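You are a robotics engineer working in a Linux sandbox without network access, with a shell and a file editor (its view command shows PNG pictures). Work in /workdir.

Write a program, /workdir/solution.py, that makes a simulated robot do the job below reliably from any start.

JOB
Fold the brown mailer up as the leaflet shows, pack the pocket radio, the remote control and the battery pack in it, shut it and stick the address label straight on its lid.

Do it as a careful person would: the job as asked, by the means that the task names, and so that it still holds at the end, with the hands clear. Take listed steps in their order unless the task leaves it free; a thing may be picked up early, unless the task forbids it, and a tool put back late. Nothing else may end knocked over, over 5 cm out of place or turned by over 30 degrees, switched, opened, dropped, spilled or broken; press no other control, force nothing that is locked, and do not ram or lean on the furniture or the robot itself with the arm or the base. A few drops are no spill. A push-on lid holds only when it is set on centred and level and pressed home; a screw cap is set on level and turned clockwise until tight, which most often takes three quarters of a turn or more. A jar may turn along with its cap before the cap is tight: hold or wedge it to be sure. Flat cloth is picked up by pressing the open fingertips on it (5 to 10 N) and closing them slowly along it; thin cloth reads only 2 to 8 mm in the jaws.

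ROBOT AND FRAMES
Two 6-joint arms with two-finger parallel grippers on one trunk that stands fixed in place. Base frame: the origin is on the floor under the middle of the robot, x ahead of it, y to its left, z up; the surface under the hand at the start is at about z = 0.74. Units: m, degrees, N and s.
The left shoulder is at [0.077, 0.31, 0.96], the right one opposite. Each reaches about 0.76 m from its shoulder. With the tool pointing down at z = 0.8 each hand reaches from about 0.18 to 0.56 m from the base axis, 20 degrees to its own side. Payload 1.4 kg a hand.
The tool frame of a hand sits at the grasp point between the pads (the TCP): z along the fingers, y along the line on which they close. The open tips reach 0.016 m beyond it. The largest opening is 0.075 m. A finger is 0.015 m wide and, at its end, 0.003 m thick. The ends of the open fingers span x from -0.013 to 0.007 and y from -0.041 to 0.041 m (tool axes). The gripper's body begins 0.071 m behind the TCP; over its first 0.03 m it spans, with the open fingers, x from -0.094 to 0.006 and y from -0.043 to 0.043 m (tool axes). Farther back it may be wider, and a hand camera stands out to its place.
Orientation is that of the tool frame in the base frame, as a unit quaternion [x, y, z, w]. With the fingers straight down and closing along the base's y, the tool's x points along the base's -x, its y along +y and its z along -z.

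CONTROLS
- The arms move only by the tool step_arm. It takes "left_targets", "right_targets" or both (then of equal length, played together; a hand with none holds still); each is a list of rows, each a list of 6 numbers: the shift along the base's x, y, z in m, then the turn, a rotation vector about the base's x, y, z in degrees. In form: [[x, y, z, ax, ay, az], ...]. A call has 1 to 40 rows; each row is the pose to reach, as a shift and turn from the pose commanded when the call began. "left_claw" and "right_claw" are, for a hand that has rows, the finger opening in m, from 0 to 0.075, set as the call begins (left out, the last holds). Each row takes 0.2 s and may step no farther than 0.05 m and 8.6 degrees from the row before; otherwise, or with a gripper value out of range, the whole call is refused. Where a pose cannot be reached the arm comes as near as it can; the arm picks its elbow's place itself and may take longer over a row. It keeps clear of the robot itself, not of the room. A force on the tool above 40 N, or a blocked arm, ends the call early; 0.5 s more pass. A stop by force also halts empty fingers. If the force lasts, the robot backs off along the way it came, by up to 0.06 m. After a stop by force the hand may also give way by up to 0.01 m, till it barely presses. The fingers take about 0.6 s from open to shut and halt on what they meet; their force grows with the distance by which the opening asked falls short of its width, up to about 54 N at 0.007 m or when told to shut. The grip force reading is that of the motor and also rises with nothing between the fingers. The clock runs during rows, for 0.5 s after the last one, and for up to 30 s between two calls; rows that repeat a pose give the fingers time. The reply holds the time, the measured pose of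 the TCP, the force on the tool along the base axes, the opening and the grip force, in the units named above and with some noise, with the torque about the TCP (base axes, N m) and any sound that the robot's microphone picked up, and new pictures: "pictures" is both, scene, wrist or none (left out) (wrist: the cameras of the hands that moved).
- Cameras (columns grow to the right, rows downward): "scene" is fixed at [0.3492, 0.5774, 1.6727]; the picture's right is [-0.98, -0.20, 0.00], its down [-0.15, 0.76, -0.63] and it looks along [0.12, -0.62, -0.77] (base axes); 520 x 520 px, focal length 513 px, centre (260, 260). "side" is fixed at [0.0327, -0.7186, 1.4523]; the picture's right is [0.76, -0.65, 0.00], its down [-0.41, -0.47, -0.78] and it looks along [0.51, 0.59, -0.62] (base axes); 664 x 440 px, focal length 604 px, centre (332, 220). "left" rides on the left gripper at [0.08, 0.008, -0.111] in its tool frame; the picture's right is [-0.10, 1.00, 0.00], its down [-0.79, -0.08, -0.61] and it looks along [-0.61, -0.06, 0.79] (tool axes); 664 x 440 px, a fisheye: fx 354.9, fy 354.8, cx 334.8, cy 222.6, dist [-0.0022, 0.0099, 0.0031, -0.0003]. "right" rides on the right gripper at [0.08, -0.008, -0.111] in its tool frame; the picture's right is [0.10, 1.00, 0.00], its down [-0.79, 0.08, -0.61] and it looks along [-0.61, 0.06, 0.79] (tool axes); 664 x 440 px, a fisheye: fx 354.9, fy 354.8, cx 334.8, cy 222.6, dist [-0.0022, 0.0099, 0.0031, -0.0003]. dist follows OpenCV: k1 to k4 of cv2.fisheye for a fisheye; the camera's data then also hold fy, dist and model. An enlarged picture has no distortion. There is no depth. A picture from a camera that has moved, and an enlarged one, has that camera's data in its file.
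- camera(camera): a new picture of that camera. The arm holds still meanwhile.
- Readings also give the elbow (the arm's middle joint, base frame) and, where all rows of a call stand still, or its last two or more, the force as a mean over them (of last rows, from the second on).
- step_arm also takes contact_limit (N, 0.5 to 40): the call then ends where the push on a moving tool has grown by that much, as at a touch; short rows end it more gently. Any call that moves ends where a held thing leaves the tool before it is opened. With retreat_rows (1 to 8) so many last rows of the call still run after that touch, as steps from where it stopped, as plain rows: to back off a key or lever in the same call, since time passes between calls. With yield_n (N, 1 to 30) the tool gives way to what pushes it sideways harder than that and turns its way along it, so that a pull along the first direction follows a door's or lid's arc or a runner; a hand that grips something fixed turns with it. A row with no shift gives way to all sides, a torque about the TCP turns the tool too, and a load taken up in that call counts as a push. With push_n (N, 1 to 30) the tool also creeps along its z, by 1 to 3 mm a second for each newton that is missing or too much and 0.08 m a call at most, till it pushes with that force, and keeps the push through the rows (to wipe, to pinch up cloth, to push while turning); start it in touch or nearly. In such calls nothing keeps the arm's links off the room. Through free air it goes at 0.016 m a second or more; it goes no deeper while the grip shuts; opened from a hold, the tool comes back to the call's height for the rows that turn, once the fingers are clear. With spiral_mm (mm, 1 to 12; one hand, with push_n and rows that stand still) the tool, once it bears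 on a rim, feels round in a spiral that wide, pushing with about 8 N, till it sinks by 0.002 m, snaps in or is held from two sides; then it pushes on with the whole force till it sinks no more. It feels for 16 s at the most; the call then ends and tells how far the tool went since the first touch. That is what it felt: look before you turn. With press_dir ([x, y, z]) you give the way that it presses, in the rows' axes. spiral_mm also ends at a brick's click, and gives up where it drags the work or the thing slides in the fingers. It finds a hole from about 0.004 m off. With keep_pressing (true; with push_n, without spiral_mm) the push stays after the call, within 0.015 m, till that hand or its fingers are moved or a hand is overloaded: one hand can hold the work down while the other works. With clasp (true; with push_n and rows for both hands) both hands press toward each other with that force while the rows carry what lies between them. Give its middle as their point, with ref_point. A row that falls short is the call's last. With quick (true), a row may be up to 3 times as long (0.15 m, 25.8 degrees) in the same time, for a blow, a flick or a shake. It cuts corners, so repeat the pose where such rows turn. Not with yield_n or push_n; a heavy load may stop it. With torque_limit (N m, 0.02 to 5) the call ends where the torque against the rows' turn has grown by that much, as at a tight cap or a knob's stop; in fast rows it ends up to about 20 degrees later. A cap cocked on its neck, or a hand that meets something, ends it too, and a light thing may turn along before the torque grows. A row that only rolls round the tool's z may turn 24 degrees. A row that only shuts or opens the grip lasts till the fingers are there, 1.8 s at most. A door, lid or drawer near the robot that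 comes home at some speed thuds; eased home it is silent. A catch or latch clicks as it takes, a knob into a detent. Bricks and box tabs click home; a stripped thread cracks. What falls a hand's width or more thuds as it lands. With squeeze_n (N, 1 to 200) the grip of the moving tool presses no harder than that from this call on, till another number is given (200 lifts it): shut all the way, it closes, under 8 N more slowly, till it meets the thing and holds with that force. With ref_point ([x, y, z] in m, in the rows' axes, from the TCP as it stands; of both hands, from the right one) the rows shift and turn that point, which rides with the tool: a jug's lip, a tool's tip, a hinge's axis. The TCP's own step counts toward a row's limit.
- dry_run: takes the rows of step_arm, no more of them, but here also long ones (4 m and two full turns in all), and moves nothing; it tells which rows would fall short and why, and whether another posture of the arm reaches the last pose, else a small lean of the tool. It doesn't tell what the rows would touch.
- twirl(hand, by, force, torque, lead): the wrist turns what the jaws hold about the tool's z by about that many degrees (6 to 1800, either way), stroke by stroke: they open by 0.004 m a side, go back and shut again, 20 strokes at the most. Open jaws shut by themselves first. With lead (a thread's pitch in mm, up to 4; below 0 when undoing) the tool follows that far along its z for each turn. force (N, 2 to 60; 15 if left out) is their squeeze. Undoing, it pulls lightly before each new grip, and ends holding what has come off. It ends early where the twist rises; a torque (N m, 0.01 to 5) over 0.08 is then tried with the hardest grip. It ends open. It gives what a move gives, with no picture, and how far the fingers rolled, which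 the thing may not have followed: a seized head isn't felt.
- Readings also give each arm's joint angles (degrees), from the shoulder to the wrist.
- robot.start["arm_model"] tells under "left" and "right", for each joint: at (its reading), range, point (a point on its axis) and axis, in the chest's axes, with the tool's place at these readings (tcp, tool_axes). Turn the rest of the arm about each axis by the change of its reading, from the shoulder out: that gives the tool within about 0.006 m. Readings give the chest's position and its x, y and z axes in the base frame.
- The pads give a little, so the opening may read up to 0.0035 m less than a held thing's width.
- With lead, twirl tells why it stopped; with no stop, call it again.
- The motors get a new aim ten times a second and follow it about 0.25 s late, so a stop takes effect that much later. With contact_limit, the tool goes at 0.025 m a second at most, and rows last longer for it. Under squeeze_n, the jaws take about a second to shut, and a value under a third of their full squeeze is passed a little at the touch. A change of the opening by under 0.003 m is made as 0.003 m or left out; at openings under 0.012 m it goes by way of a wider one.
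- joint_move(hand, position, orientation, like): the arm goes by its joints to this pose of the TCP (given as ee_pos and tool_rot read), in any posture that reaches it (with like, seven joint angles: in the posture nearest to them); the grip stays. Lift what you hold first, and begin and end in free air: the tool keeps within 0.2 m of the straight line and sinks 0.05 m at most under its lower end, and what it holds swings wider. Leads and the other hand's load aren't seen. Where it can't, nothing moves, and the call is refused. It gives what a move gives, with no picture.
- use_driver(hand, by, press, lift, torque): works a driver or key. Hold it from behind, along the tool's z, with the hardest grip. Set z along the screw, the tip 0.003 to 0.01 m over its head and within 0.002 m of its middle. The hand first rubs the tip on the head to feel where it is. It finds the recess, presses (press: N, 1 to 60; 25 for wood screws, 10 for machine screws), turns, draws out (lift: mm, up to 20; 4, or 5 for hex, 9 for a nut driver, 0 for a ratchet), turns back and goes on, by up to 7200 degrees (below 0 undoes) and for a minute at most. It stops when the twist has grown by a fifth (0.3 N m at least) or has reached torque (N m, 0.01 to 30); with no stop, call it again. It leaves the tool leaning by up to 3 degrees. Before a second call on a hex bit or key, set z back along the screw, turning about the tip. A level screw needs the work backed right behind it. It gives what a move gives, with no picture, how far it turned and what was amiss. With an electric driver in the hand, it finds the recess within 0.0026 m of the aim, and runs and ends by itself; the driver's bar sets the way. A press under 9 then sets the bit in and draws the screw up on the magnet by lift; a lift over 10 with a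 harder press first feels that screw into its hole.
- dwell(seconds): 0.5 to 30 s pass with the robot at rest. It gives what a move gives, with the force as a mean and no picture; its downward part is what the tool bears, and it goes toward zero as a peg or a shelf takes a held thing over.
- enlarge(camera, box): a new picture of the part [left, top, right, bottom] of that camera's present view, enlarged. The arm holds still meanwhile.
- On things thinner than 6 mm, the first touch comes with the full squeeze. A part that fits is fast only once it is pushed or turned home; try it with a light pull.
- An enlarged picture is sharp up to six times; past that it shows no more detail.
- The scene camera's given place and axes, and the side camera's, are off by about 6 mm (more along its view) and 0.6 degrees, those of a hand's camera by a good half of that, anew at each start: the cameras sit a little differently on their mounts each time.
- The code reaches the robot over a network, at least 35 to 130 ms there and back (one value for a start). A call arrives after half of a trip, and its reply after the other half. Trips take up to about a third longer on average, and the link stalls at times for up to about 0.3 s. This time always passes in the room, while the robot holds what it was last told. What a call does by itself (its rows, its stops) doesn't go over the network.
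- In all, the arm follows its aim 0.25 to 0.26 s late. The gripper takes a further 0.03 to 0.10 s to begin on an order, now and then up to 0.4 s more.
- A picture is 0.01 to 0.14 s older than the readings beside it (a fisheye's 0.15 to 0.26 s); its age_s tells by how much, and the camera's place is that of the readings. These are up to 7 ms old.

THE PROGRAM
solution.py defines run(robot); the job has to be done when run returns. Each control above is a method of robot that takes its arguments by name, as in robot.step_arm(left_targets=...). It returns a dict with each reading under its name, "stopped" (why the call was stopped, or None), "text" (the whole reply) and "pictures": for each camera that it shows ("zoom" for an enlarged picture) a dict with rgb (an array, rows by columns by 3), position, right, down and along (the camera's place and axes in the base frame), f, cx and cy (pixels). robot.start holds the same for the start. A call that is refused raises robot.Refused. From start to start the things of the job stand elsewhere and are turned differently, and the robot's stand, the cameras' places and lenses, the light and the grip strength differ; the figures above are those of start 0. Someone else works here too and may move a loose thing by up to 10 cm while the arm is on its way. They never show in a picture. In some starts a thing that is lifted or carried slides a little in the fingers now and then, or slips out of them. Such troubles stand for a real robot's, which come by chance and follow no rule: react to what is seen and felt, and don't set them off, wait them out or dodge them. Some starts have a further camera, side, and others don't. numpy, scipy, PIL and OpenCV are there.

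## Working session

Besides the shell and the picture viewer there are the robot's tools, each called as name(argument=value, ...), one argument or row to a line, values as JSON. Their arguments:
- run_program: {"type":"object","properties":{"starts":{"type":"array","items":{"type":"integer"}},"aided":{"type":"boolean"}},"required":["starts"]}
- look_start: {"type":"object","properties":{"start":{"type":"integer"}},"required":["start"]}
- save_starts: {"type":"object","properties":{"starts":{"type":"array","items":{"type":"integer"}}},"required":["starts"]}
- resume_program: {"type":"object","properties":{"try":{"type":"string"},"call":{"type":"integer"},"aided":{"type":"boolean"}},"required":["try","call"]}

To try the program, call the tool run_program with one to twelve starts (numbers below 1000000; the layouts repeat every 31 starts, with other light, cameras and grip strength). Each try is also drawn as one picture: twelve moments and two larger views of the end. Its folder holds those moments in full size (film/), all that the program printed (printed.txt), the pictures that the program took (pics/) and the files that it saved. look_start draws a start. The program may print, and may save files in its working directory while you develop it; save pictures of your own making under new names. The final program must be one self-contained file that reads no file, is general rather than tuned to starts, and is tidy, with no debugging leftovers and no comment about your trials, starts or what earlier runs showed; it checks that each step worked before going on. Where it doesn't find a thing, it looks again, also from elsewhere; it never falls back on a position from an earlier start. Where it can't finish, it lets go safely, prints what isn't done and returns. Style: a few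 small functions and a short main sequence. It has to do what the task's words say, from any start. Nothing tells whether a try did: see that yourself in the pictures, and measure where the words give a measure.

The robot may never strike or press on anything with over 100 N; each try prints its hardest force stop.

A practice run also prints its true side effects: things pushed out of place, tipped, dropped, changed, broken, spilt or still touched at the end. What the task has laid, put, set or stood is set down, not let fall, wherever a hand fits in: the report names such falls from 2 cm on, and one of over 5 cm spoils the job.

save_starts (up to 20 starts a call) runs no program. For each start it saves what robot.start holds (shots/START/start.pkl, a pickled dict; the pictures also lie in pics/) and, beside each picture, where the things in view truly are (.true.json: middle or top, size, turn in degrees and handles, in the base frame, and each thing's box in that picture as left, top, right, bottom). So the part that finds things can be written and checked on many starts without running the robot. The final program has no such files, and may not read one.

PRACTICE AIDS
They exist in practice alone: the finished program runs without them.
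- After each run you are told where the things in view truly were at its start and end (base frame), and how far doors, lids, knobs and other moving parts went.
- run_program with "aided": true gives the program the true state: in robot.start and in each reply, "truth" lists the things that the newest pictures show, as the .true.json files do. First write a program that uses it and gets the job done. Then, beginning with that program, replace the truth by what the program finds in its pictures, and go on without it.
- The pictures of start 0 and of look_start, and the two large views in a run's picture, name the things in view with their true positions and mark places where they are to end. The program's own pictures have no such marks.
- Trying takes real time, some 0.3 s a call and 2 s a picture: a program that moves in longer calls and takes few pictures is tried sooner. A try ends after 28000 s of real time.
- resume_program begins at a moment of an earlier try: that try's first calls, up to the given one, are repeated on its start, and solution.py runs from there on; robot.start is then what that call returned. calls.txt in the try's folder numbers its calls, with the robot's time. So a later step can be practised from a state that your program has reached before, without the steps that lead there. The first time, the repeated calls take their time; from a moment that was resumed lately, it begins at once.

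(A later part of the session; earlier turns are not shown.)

```bash
cd /workdir && ls
```

```text
O.pkl
cal.py
cal2.py
coll.py
dry.py
exp
force.py
geo.py
lay.py
mk
mont.py
pics
rect.py
runs
shots
solution.py
src
start0
summ.py
t.py
top.py
v
```

```bash
cd /workdir && cat src/p1_arms.py
```

```text
"""Fold a mailer, pack three things in it, shut it and stick the label on.

Lengths are in mm, angles in degrees, forces in N. The mailer's own frame has
X to the robot's right, Y toward the lid and its origin under the middle of the base.
"""
from collections import namedtuple
from itertools import product

import cv2
import numpy as np
from scipy.optimize import least_squares
from scipy.spatial.transform import Rotation

TABLE = 740.0
X, Y, Z = np.eye(3)


class Trouble(Exception):
    """A move or a step did not go as planned."""


# ---------------------------------------------------------------- geometry

def sin(a):
    return np.sin(np.radians(a))


def cos(a):
    return np.cos(np.radians(a))


def vec(*v):
    return np.array(v, float)


def rot(v):
    return Rotation.from_rotvec(v, degrees=True).as_matrix()


def turn_of(R):
    return Rotation.from_matrix(R).as_rotvec(degrees=True)


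def spin(axis, a):
    """Rotation by a about the coordinate axis 0, 1 or 2."""
    R, i, j = np.eye(3), (axis + 1) % 3, (axis + 2) % 3
    R[i, i] = R[j, j] = cos(a)
    R[j, i], R[i, j] = sin(a), -sin(a)
    return R


def axes(z, y):
    """Tool axes with the fingers along z, closing as nearly along y as they can."""
    z = z / np.linalg.norm(z)
    x = np.cross(y, z)
    x /= np.linalg.norm(x)
    return np.c_[x, np.cross(z, x), z]


def closing_x(side, lean=0, pitch=0):
    """Fingers close along X, camera toward the robot; the hand leans out to its side."""
    return spin(1, side * lean) @ axes(-Z, -X) @ spin(1, pitch)


def closing_y(side, roll=0, pitch=0):
    """Fingers close along Y, camera toward the side; the hand rolls back to the robot."""
    return spin(0, roll) @ axes(-Z, -side * Y) @ spin(1, pitch)


def pointing(side, slant, bearing, y):
    """Fingers slanting toward a bearing: 0 is inward from that side, 90 is along Y."""
    return axes(vec(-side * sin(slant) * cos(bearing), sin(slant) * sin(bearing), -cos(slant)), y)


class Aim(namedtuple("Aim", "tip axes load")):
    """Place of the fingertips' middle, the tool's axes, and the force and torque to exert."""

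    def slack(self):
        return self._replace(load=np.zeros(6))

    def shifted(self, by):
        return Aim(self.tip + by, self.axes, np.zeros(6))


class Place:
    """A frame that lies level, at a point of the base frame."""

    def __init__(self, x, y, yaw, z=TABLE):
        self.pose, self.origin, self.axes = vec(x, y, yaw), vec(x, y, z), spin(2, yaw)

    def base(self, points):
        return np.asarray(points) @ self.axes.T + self.origin

    def local(self, points):
        return (np.asarray(points) - self.origin) @ self.axes

    def aim(self, point, tool, force=(0, 0, 0), torque=(0, 0, 0), at=(0, 0, 0)):
        """Aim that puts the tool's point `at` on `point` and exerts the load there."""
        R, force = self.axes @ tool, self.axes @ force
        lever = R @ at
        torque = self.axes @ torque + np.cross(lever, force) / 1e3
        return Aim(self.base(point) - lever, R, np.r_[force, torque])


# ---------------------------------------------------------------- arms

JOINT_RANGE = np.array([[-148, 173], [-88, 118], [2, 175], [-88, 88], [2, 178], [-118, 118]])
STIFFNESS = vec(80, 80, 80, 20, 12, 10)           # N m / rad
FRICTION = vec(.25, .65, .45, .4, .35, .3)        # how far a joint trails its command
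SAG = vec(0, .9, 0, 2.6, 0, 0)                    # unread bending under the arm's weight
UPPER, FORE, WRIST, CRANK = 264.0, 252.2, 73.9, 13.76
HAND = vec(44.4, 0, 182.2)                        # from the wrist to the fingertips
TIP = vec(0, 0, 16)                               # from the TCP to the fingertips


def weight(q):
    """Relative load of gravity on each joint."""
    wrist = sin(q[1] + q[2] + q[3]) * (.07 + .1 * sin(q[4]))
    elbow = wrist + .45 * sin(q[1] + q[2] - CRANK)
    return vec(0, elbow + .75 * sin(q[1]), elbow, wrist, 0, 0)


class Arm:
    """One arm: its kinematics, its calibration and what it was last told."""

    def __init__(self, name, start):
        self.name, self.side = name, 1 if name == "right" else -1
        self.shoulder = vec(60, -300 * self.side, 960)
        self.offset, self.shift, self.sag = np.zeros(6), np.zeros(3), SAG
        self.friction = FRICTION
        self.take(start)
        self.forget()

    def take(self, reply):
        R = Rotation.from_quat(reply[self.name + "_tool_rot"]).as_matrix()
        self.read = np.array(reply[self.name + "_ee_pos"]) * 1e3 + R @ TIP, R
        self.q = self.inverse(*self.read)
        self.opening = reply[self.name + "_opening"] * 1e3

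    def forget(self):
        """Start afresh from the pose that is read."""
        self.told, self.lead = self.read, np.zeros(6)
        self.aim = Aim(*self.pose(), np.zeros(6))

    def links(self, q):
        """Origins and axes of the shoulder, elbow, forearm's end, wrist and fingertips."""
        R = spin(2, self.side * q[0])
        chain = [(self.shoulder + 20 * R[:, 0], R)]
        for angle, length in ((q[1], UPPER), (q[2] - CRANK, FORE), (q[3] + CRANK, WRIST)):
            R = R @ spin(1, angle)
            chain.append((chain[-1][0] + length * R[:, 2], R))
        R = R @ spin(0, self.side * (q[4] - 90)) @ spin(2, self.side * q[5])
        return chain + [(chain[-1][0] + R @ HAND, R)]

    def inverse(self, tip, R):
        """Joint angles for a pose; not numbers where the arm is too short."""
        w, z = tip - R @ HAND - self.shoulder, R[:, 2]
        azimuth = np.degrees(np.arctan2(w[1], w[0]))
        out, across = spin(2, azimuth).T[:2]
        pitch = np.degrees(np.arctan2(z @ out, z[2])) % 360
        a, c = w @ out - 20 - WRIST * sin(pitch), w[2] - WRIST * cos(pitch)
        k = (a * a + c * c - UPPER ** 2 - FORE ** 2) / (2 * UPPER * FORE)
        if abs(k) > 1:
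            return np.full(6, np.nan)
        bend = np.degrees(np.arccos(k))
        lift = np.degrees(np.arctan2(a, c) - np.arctan2(FORE * sin(bend), UPPER + FORE * k))
        y = np.cross(sin(pitch) * Z - cos(pitch) * out, z)
        roll = np.degrees(np.arctan2(R[:, 1] @ np.cross(z, y), R[:, 1] @ y))
        swing = 90 - self.side * np.degrees(np.arcsin(z @ across))
        return vec(self.side * azimuth, lift, bend + CRANK, pitch - lift - bend - CRANK, swing, self.side * roll)

    def bent(self, q):
        return q + self.offset + self.sag * weight(q)

    def pose(self, q=None):
        """True pose of the fingertips at these readings."""
        tip, R = self.links(self.bent(self.q if q is None else q))[-1]
        return tip + self.shift, R

    def joints(self, aim):
        """Readings at which the fingertips are truly at the aim."""
        q = self.inverse(aim.tip - self.shift, aim.axes) - self.offset
        return q - self.sag * weight(q)

    def margin(self, *aims):
        """How far the joints stay from their limits, and the elbow from straight."""
        q = np.array([self.joints(aim) for aim in aims])
        room = np.min([q - JOINT_RANGE[:, 0], JOINT_RANGE[:, 1] - q, np.tile(q[:, 2:3] - 20, 6)])
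        return -99 if np.isnan(room) else room

    def jacobian(self, q):
        """Motion of the fingertips (m, rad) per radian of each joint."""
        shoulder, elbow, forearm, wrist, (tip, R) = self.links(q)
        hinge = shoulder[1][:, 1]
        lines = ((self.shoulder, self.side * Z), (shoulder[0], hinge), (elbow[0], hinge), (forearm[0], hinge),
                 (wrist[0], self.side * wrist[1][:, 0]), (wrist[0], self.side * R[:, 2]))
        return np.array([np.r_[np.cross(axis, tip - point) / 1e3, axis] for point, axis in lines]).T

    def force(self):
        """Force that the fingertips exert, from how far the soft joints give."""
        give = np.radians(self.inverse(*self.told) - self.q - .7 * self.lead)
        scale = 1 / (self.friction * STIFFNESS)
        return np.linalg.lstsq(self.jacobian(self.q)[:3].T * scale[:, None], STIFFNESS * give * scale, rcond=None)[0]

    def command(self, aim):
        """Pose to tell the arm so that, for all its friction and give, it meets the aim."""
        if self.margin(aim) < .5:
            raise Trouble(f"the {self.name} arm can't reach {aim.tip.round()}")
        q = self.joints(aim)
        self.lead = np.clip(self.lead + 3 * (q - self.joints(self.aim)), -self.friction, self.friction)
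        self.aim = aim
        return self.links(q + self.lead + np.degrees(self.jacobian(q).T @ aim.load / STIFFNESS))[-1]


def row_count(a, b, step, turn):
    sizes = (np.linalg.norm(b.tip - a.tip) / step, np.linalg.norm(turn_of(b.axes @ a.axes.T)) / turn,
             np.linalg.norm(b.load - a.load) / 5, 1)
    return int(np.ceil(max(sizes) - 1e-6))


def blend(a, b, t):
    return Aim(a.tip + t * (b.tip - a.tip), rot(t * turn_of(b.axes @ a.axes.T)) @ a.axes,
               a.load + t * (b.load - a.load))


def row(start, pose):
    """A row of step_arm: the TCP's shift and turn from one pose of the fingertips to another."""
    shift = pose[0] - pose[1] @ TIP - start[0] + start[1] @ TIP
    return [*map(float, shift / 1e3), *map(float, turn_of(pose[1] @ start[1].T))]


class Robot:
    """Both arms, moved together along lists of aims."""

    def __init__(self, link):
        self.link, self.clicks = link, 0
        self.left, self.right = self.arms = Arm("left", link.start), Arm("right", link.start)

    def other(self, arm):
        return self.left if arm is self.right else self.right

    def move(self, paths, claw=None, squeeze=None, step=36, turn=7, rest=0):
        """Run each arm through its aims, in step; claw is an opening, or one for each arm."""
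        rows = {arm: [] for arm in paths}
        for i in range(max(map(len, paths.values()))):
            legs = {arm: (rows[arm][-1] if rows[arm] else arm.aim, path[min(i, len(path) - 1)])
                    for arm, path in paths.items()}
            n = max(row_count(*leg, step, turn) for leg in legs.values())
            for arm, leg in legs.items():
                rows[arm] += [blend(*leg, k / n) for k in range(1, n + 1)]
        claws = claw if isinstance(claw, dict) else {} if claw is None else dict.fromkeys(paths, claw)
        options = {arm.name + "_claw": float(np.clip(width, 0, 75)) / 1e3 for arm, width in claws.items()}
        if squeeze:
            options["squeeze_n"] = squeeze
        rows = {arm: path + path[-1:] * rest for arm, path in rows.items()}
        for first in range(0, max(map(len, rows.values())), 40):
            self.play({arm: path[first:first + 40] for arm, path in rows.items()}, options)

    def play(self, rows, options):
        before = {arm: (arm.aim, arm.lead) for arm in rows}
        try:
            poses = {arm: [arm.command(aim) for aim in path] for arm, path in rows.items()}
            targets = {arm.name + "_targets": [row(arm.told, pose) for pose in poses[arm]] for arm in rows}
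            reply = self.link.step_arm(**targets, **options)
        except (Trouble, self.link.Refused) as error:
            for arm in rows:
                arm.aim, arm.lead = before[arm]
            raise Trouble(str(error)) from None
        self.clicks += str(reply.get("heard")).count("click")
        for arm in self.arms:
            arm.take(reply)
        short = [f"{key}: {reply[key]}" for key in reply if "out of reach" in key]
        for arm in rows:
            arm.told = poses[arm][-1]
            if reply["stopped"] or short:
                arm.forget()
        if reply["stopped"] or short:
            raise Trouble(reply["stopped"] or short[0])

    def go(self, arm, *aims, **options):
        self.move({arm: list(aims) or [arm.aim]}, **options)

    def both(self, path, **options):
        self.move({arm: path(arm) for arm in self.arms}, **options)

    def travel(self, goals, **options):
        """Swing arms through free air by their joints, which keeps every pose in reach."""
        paths = {}
        for arm, goal in goals.items():
            if arm.margin(goal) < .5:
                raise Trouble(f"the {arm.name} arm can't reach {goal.tip.round()}")
        count = max(row_count(arm.aim.slack(), goal, 34, 6.5) for arm, goal in goals.items())
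        for arm, goal in goals.items():
            between = np.linspace(arm.joints(arm.aim), arm.joints(goal), count + 1)[1:-1]
            paths[arm] = [Aim(*arm.pose(q), np.zeros(6)) for q in between] + [goal]
        self.move(paths, **{"step": 40, "turn": 7.5, **options})

    def settle(self, *arms, within=1.5):
        """Work off what friction has left of the way to the aim."""
        for _ in range(2):
            off = [arm for arm in arms if np.linalg.norm(arm.pose()[0] - arm.aim.tip) > within]
            if not off:
                return
            for arm in off:
                error = arm.joints(arm.aim) - arm.q
                arm.lead = np.where(abs(error) > .12, np.sign(error) * arm.friction, arm.lead)
            self.move({arm: [arm.aim] for arm in off})
```

```bash
cd /workdir && cat exp/lib1.py && cat exp/model.py
```

```text
import numpy as np, cv2, pickle, time
from scipy.spatial.transform import Rotation as Rot, Slerp
np.set_printoptions(precision=4,suppress=True,linewidth=160)
HANDS=('left','right')
def rv(v): return Rot.from_rotvec(np.array(v,float),degrees=True).as_matrix()
def unit(v): v=np.array(v,float); return v/np.linalg.norm(v)
DOWN=np.diag([-1.,1,-1])
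def frame(z,y):
    z=unit(z); y=unit(np.array(y,float)-z*np.dot(y,z)); return np.c_[np.cross(y,z),y,z]

LAG=np.array([.25,.65,.45,.4,.35,.3]); SAG=np.array([0,.9,0,2.6,0,0])
def torques(q):
    s=lambda a:np.sin(np.radians(a)); pit=q[1]+q[2]+q[3]
    t4=s(pit)*(.07+.1*s(q[4])); t3=t4+s(q[1]+q[2]-13.76)*.45
    return np.array([0,t3+s(q[1])*.75,t3,t4,0,0])
KP=np.array([80,80,80,20,12,10.])
TIP=np.array([0,0,.016])
class Bot:
    def __init__(s,robot,cal):
        s.r=robot; s.last=dict(robot.start); s.cal=cal; s.log=[]; s.n=0; s.states=[]
        s.cmd={h:s.read(h) for h in HANDS}; s.lag={h:np.zeros(6) for h in HANDS}
        s.aim={h:(*s.pose(h),np.zeros(6)) for h in HANDS}
    def read(s,h): return np.array(s.last[h+'_ee_pos']),Rot.from_quat(s.last[h+'_tool_rot']).as_matrix()
    def pose(s,h):
        q=ik(h,*s.read(h)); p,R=fk(h,q+s.cal[h][:6]+SAG*torques(q)); return p+R@TIP+s.cal[h][6:9]/1e3,R
    def joints(s,h,p,R):
        q=ik(h,p-R@TIP-s.cal[h][6:9]/1e3,R)-s.cal[h][:6]; return q-SAG*torques(q)
    def rows(s,h,way,step,turn):
        p,R,F=s.aim[h]; out=[]
        for q,Q,G in way:
            w=Rot.from_matrix(Q@R.T).as_rotvec(degrees=True)
            n=int(max(1,np.ceil(max(np.linalg.norm(q-p)/step,np.linalg.norm(w)/turn,np.linalg.norm(G-F)/4)-1e-6)))
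            out+=[(p+(q-p)*k/n,rv(w*k/n)@R,F+(G-F)*k/n) for k in range(1,n+1)]
            p,R,F=q,Q,G
        return out
    def go(s,left=None,right=None,step=.03,turn=6,hold=0,**kw):
        P={h:s.rows(h,w,step,turn) for h,w in (('left',left),('right',right)) if w is not None}
        n=max(len(v) for v in P.values())+hold; C={}
        for h in P:
            P[h]+= [P[h][-1]]*(n-len(P[h])); C[h]=[]; q0=s.joints(h,*s.aim[h][:2])
            for w in P[h]:
                q=s.joints(h,*w[:2])
                if not (np.all(q>LIM[:,0]+1) and np.all(q<LIM[:,1]-1)): raise RuntimeError(f'reach {h} {np.round(s.M.T@(w[0]-s.c)*1e3)} {q}')
                s.lag[h]=np.clip(s.lag[h]+3*(q-q0),-LAG,LAG); q0=q
                dq=np.degrees(jac(h,q).T@np.r_[w[2][:3],w[2][3:]+np.cross(w[1]@TIP,w[2][:3])]/KP) if w[2].any() else 0
                C[h].append(fk(h,q+s.lag[h]+dq))
        if hasattr(type(s.r),'check'): s.r.check(s,P,kw)
        for a in range(0,n,40):
            k=dict(kw)
            if a+40<n: k.pop('pictures',None)
            for h in P:
                p,R=s.cmd[h]
                k[h+'_targets']=[[*map(float,q-p),*map(float,Rot.from_matrix(Q@R.T).as_rotvec(degrees=True))] for q,Q in C[h][a:a+40]]
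                s.cmd[h]=C[h][a:a+40][-1]; s.aim[h]=P[h][a:a+40][-1]
            r=s.r.step_arm(**k); s.last.update(r); s.n+=1; s.log.append((dict(s.cmd),{k:v for k,v in r.items() if k!='pictures'}))
            s.states.append((r['time_s'],pickle.dumps((s.cmd,s.lag,s.aim,s.c,s.M,{k:v for k,v in s.last.items() if k!='pictures'})))); pickle.dump(s.states,open('state.pkl','wb'))
            for k in r:
                if 'reach' in k or 'micro' in k or 'sound' in k or 'hear' in k or 'click' in k: print('  !',k,r[k])
            if r['stopped'] or any('out of reach' in k for k in r):
                print('STOP',r['stopped'])
                for h in P: s.cmd[h]=s.read(h); s.aim[h]=(*s.pose(h),np.zeros(6))
                break
        return r
    def show(s,h,tag=''):
        p,R=s.pose(h); c,C,_=s.aim[h]
        print(tag,h[0],'tip',np.round(s.M.T@(p-s.c)*1e3,1),'err',np.round(s.M.T@(p-c)*1e3,1),'F',np.round(s.M.T@s.last[h+'_ft_force'],0),'op',s.last[h+'_opening'])
    def P(s,x,y,z): return s.c+s.M@[x,y,z]/1e3
    def W(s,pos,z=(0,0,-1),y=(-1,0,0),f=(0,0,0),F=(0,0,0),T=(0,0,0)): R=s.M@frame(z,y); return s.P(*pos)-R@f/1e3,R,np.r_[s.M@F,s.M@T+np.cross(R@f/1e3,s.M@F)]
    def look(s,tag='',cam='side',at=(0,30,30),half=.16):
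        r=zoom(s,cam,s.P(*at),half); o=''
        for t in r.get('truth',[]):
            if 'now' in t: o+=' %s=%.0f'%(''.join(w[:1] if w in('left','right') else w[:2] for w in t['name'].split()[2:]),t['now']) if abs(t['now'])>.6 else ''
            elif t['name']=='brown mailer': o+=' M%s/%.0f/%.0f'%(np.round(s.M.T@(t['centre']-s.c)*1e3).astype(int),t['yaw'],t['tilt'])
        print(tag,'>',o); return r
    def locate(s,cam='side'):
        A=[];B=[]
        K={'':(0,0),'front wall':(0,-54),'back wall':(0,54),'right outer wall':(98.3,0),'left outer wall':(-98.3,0)}
        for c in ('side','scene'):
            for t in zoom(s,c,s.P(0,0,0),.16).get('truth',[]):
                n=t['name'][13:]
                if t['name'].startswith('brown mailer') and n in K: A.append(K[n]); B.append((t.get('pivot') or t['centre'])[:2])
        if len(set(A))<2: print('locate failed'); return
        A=np.array(A)@[1,1j]/1e3; B=np.array(B)@[1,1j]; a=np.angle(((B-B.mean())*np.conj(A-A.mean())).sum()); c=B.mean()-np.exp(1j*a)*A.mean()
        s.c=np.array([c.real,c.imag,.74]); s.M=rv([0,0,np.degrees(a)])
def start14(robot):
    b=Bot(robot,{'left':np.array([-.06,-1.3,.9,-1.5,-.45,.46,-.7,.8,0]),'right':np.array([-.27,-.95,.3,1.35,.36,2.7,6.3,.3,0])})
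    b.c=np.array([.376,-.081,.74]); b.M=rv([0,0,-82.5])
    if robot.start['time_s']>0:
        S=[x for x in pickle.load(open('/workdir/runs/%s_start14/state.pkl'%FROM,'rb')) if x[0]<=robot.start['time_s']+1e-3]
        b.cmd,b.lag,b.aim,b.c,b.M,b.last=pickle.loads(S[-1][1]); b.states=S
    b.cams=pickle.load(open('/workdir/shots/14/start.pkl','rb'))['pictures']
    return b
def project(cam,P):
    d=np.asarray(P,float)-cam['position']; x,y,z=d@cam['right'],d@cam['down'],d@cam['along']
    if 'dist' in cam:
        r=np.hypot(x,y)+1e-12; t=np.arctan2(r,z); k=cam['dist']; t=t*(1+k[0]*t**2+k[1]*t**4+k[2]*t**6+k[3]*t**8)
        return np.stack([cam['f']*t*x/r+cam['cx'],cam['fy']*t*y/r+cam['cy']],-1)
    return np.stack([cam['f']*x/z+cam['cx'],cam['f']*y/z+cam['cy']],-1)
def zoom(b,name,P,half):
    cam=b.cams[name]; u=project(cam,P); H,W=cam['rgb'].shape[:2]
    w=half*cam['f']/np.dot(np.array(P)-cam['position'],cam['along']); hw=w*W/H
    box=[int(max(0,u[0]-hw)),int(max(0,u[1]-w)),int(min(W,u[0]+hw)),int(min(H,u[1]+w))]
    return b.r.enlarge(camera=name,box=box)
LIM=np.array([[-148,173],[-88,118],[2,175],[-88,88],[2,178],[-118,118.]])
def ik(h,p,R):
    """joint angles (6) for a tool pose; nan where out of reach"""
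    sg=1 if h=='right' else -1
    W=np.array(p)+R@[-.0444,0,-.1662]-[.06,-sg*.3,.96]
    az=np.arctan2(W[1],W[0]); e=np.array([np.cos(az),np.sin(az),0]); n=np.array([-e[1],e[0],0]); z=R[:,2]
    pitch=np.arctan2(z@e,z[2])%(2*np.pi); d=np.array([np.sin(pitch),np.cos(pitch)])
    a,c=np.array([W@e-.02,W[2]])-.0739*d
    L=np.hypot(a,c); k=(L*L-.264**2-.2522**2)/(2*.264*.2522)
    if abs(k)>1: return np.full(6,np.nan)
    el=np.arccos(k); q2=np.arctan2(a,c)-np.arctan2(.2522*np.sin(el),.264+.2522*k)
    q2,q3=np.degrees(q2),np.degrees(el)+13.76
    a5=-np.cos(pitch)*e+np.sin(pitch)*np.array([0,0,1.]); y0=np.cross(a5,z)
    return np.array([sg*np.degrees(az),q2,q3,np.degrees(pitch)-q2-q3,90+-sg*np.degrees(np.arcsin(z@n)),sg*np.degrees(np.arctan2(-R[:,1]@np.cross(z,y0),R[:,1]@y0))*-1])
def margin(h,p,R):
    q=ik(h,p,R)
    return -99 if np.isnan(q[0]) else min(np.min(q-LIM[:,0]),np.min(LIM[:,1]-q),q[2]-20)
def fk(h,q):
    sg=1 if h=='right' else -1
    R=rv([0,0,sg*q[0]]); p=np.array([.06,-sg*.3,.96])+R@[.02,0,0]
    for a,L in ((q[1],.264),(q[2]-13.76,.2522),(q[3]+13.76,.0739)):
        R=R@rv([0,a,0]); p=p+R[:,2]*L
    R=R@rv([sg*(q[4]-90),0,0])@rv([0,0,sg*q[5]])
    return p+R@[.0444,0,.1662],R

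def sd(a): return np.sin(np.radians(a))
def cd(a): return np.cos(np.radians(a))
def jac(h,q):
    p,R=fk(h,q); J=np.zeros((6,6))
    for j in range(6):
        a,A=fk(h,q+np.eye(6)[j]*.01); J[:3,j]=(a-p)/np.radians(.01); J[3:,j]=Rot.from_matrix(A@R.T).as_rotvec()/np.radians(.01)
    return J

def tilt(a,toward):
    """tool axis leaning a degrees from straight down toward a bearing in the box frame (0: +X, 90: +Y)"""
    return (sd(a)*cd(toward),sd(a)*sd(toward),-cd(a))

TRAY={k+s:90 for k in('fear','bear','outer','top','inner') for s in 'LR'}; TRAY.update(front=88,back=90,lid=5)
def _mirror(P): return [(-x,y) for x,y in P[::-1]]
_ear=[(95,57),(142,57.5),(145,60),(145,104),(120,119),(95,120)]
_right={
 'fear':('front',(95,0),(0,-1),[(x,-y) for x,y in _ear[::-1]]),
 'bear':('back',(95,0),(0,-1),_ear),
 'outer':('base',(98.3,0),(0,-1),[(98.3,-55),(166.3,-55),(166.3,55),(98.3,55)]),
 'top':('outer',(166.3,0),(0,-1),[(166.3,-51.5),(173.1,-51.5),(173.1,51.5),(166.3,51.5)]),
 'inner':('top',(173.1,0),(0,-1),[(173.1,-51.5),(240,-48.5),(240,48.5),(173.1,51.5)]),
 'wing':('lid',(87.3,0),(0,-1),[(87.3,125),(104,128.5),(120,138),(135,151.5),(147,168),(147,199),(87.3,219.5)])}
PANELS={
 'base':(None,(0,0),(1,0),[(-98.3,-54),(98.3,-54),(98.3,54),(-98.3,54)]),
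 'front':('base',(0,-54),(-1,0),[(-95,-121.5),(-10,-121.5),(-7,-114.5),(0,-111.5),(7,-114.5),(10,-121.5),(95,-121.5),(95,-54),(-95,-54)]),
 'back':('base',(0,54),(1,0),[(-95,54),(95,54),(95,122.2),(-95,122.2)]),
 'lid':('back',(0,122.2),(1,0),[(-87.3,122.2),(87.3,122.2),(87.3,227.4),(-87.3,227.4)]),
 'flap':('lid',(0,227.4),(1,0),[(-83,227.4),(83,227.4),(83,271),(80.5,280),(74,286.5),(65,289),(-65,289),(-74,286.5),(-80.5,280),(-83,271)])}
for _n,(_p,(_x,_y),(_a,_b),_P) in _right.items():
    PANELS[_n+'R']=(_p if _p in PANELS else _p+'R',(_x,_y),(_a,_b),_P)
    PANELS[_n+'L']=(_p if _p in PANELS else _p+'L',(-_x,_y),(_a,-_b),_mirror(_P))
def panel_frames(ang):
    F={}
    for n,(par,pt,ax,_) in PANELS.items():
        R=rv(np.array([*ax,0])*ang.get(n,0)); c=np.array([*pt,0])/1000
        P,t=F[par] if par else (np.eye(3),np.zeros(3))
        F[n]=(P@R,t+P@(c-R@c))
    return F
def flat_outline(step=5):
    pts=[];nrm=[]
    polys=[np.array(v[3],np.float32) for v in PANELS.values()]
    for P in polys:
        for a,b in zip(P,np.roll(P,-1,0)):
            L=np.linalg.norm(b-a); t=(b-a)/L; n=np.array([t[1],-t[0]]); k=max(1,int(L/step))
            for i in range(k):
                p=a+(b-a)*(i+.5)/k
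                if all(cv2.pointPolygonTest(Q,tuple(map(float,p+n*d)),False)<0 for Q in polys for d in (2,7)): pts.append([*p,1.3]); nrm.append([*n,0])
    return np.array(pts)/1000,np.array(nrm)
def brownness(rgb):
    f=cv2.GaussianBlur(rgb.astype(np.float32),(0,0),1.)
    return (f[...,0]-f[...,2])/(f.sum(-1)+30),f.mean(-1)
def sample(im,u):
    return cv2.remap(im,(u[...,0]-.5).astype(np.float32),(u[...,1]-.5).astype(np.float32),cv2.INTER_LINEAR,borderMode=cv2.BORDER_REPLICATE)
def fit_flat(cam,M,c,sig=(.08,.08,.08,.02,.02,.02),ranges=(40,25,15,8,5,3,3),piv=None):
    from scipy.optimize import least_squares
    P,N=flat_outline(); B,V=brownness(cam['rgb']); H,W=B.shape
    P=P@M.T+c; N=N@M.T; piv=c if piv is None else piv
    mv=lambda x,Q:(Q-piv)@Rot.from_rotvec(x[:3]).as_matrix().T+piv+x[3:]
    x=np.zeros(6)
    for k in ranges:
        u=project(cam,mv(x,P)); n=project(cam,mv(x,P+N*.001))-u
        t=project(cam,mv(x,P+np.cross(N,M[:,2])*.001))-u; t/=np.linalg.norm(t,axis=1)[:,None]
        n-=t*(n*t).sum(1)[:,None]; n/=np.linalg.norm(n,axis=1)[:,None]
        s=np.arange(-k-3,k+3.1,.5); U=u[:,None]+s[None,:,None]*n[:,None]
        b=sample(B,U); v=sample(V,U)
        g=b[:,:-12]-b[:,12:]; g2=b[:,4:-8]-b[:,8:-4]
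        dark=np.minimum(v[:,:-12],v[:,12:])<.45*np.median(v)
        sc=np.where(dark|(g<.04),0,g+g2); j=np.argmax(sc*(1-.3*np.abs(s[6:-6])/k),1); d=s[6:-6][j]
        e=u+d[:,None]*n
        ok=(sc[np.arange(len(j)),j]>.06)&(e[:,0]>3)&(e[:,0]<W-3)&(e[:,1]>3)&(e[:,1]<H-3)
        f=lambda x:np.r_[((project(cam,mv(x,P[ok]))-e[ok])*n[ok]).sum(1),x/sig*.5]
        x=least_squares(f,x,loss='cauchy',f_scale=max(.7,k/5),x_scale=sig).x
    res=f(x)[:-6]
    return x,mv(x,P),ok,res
```

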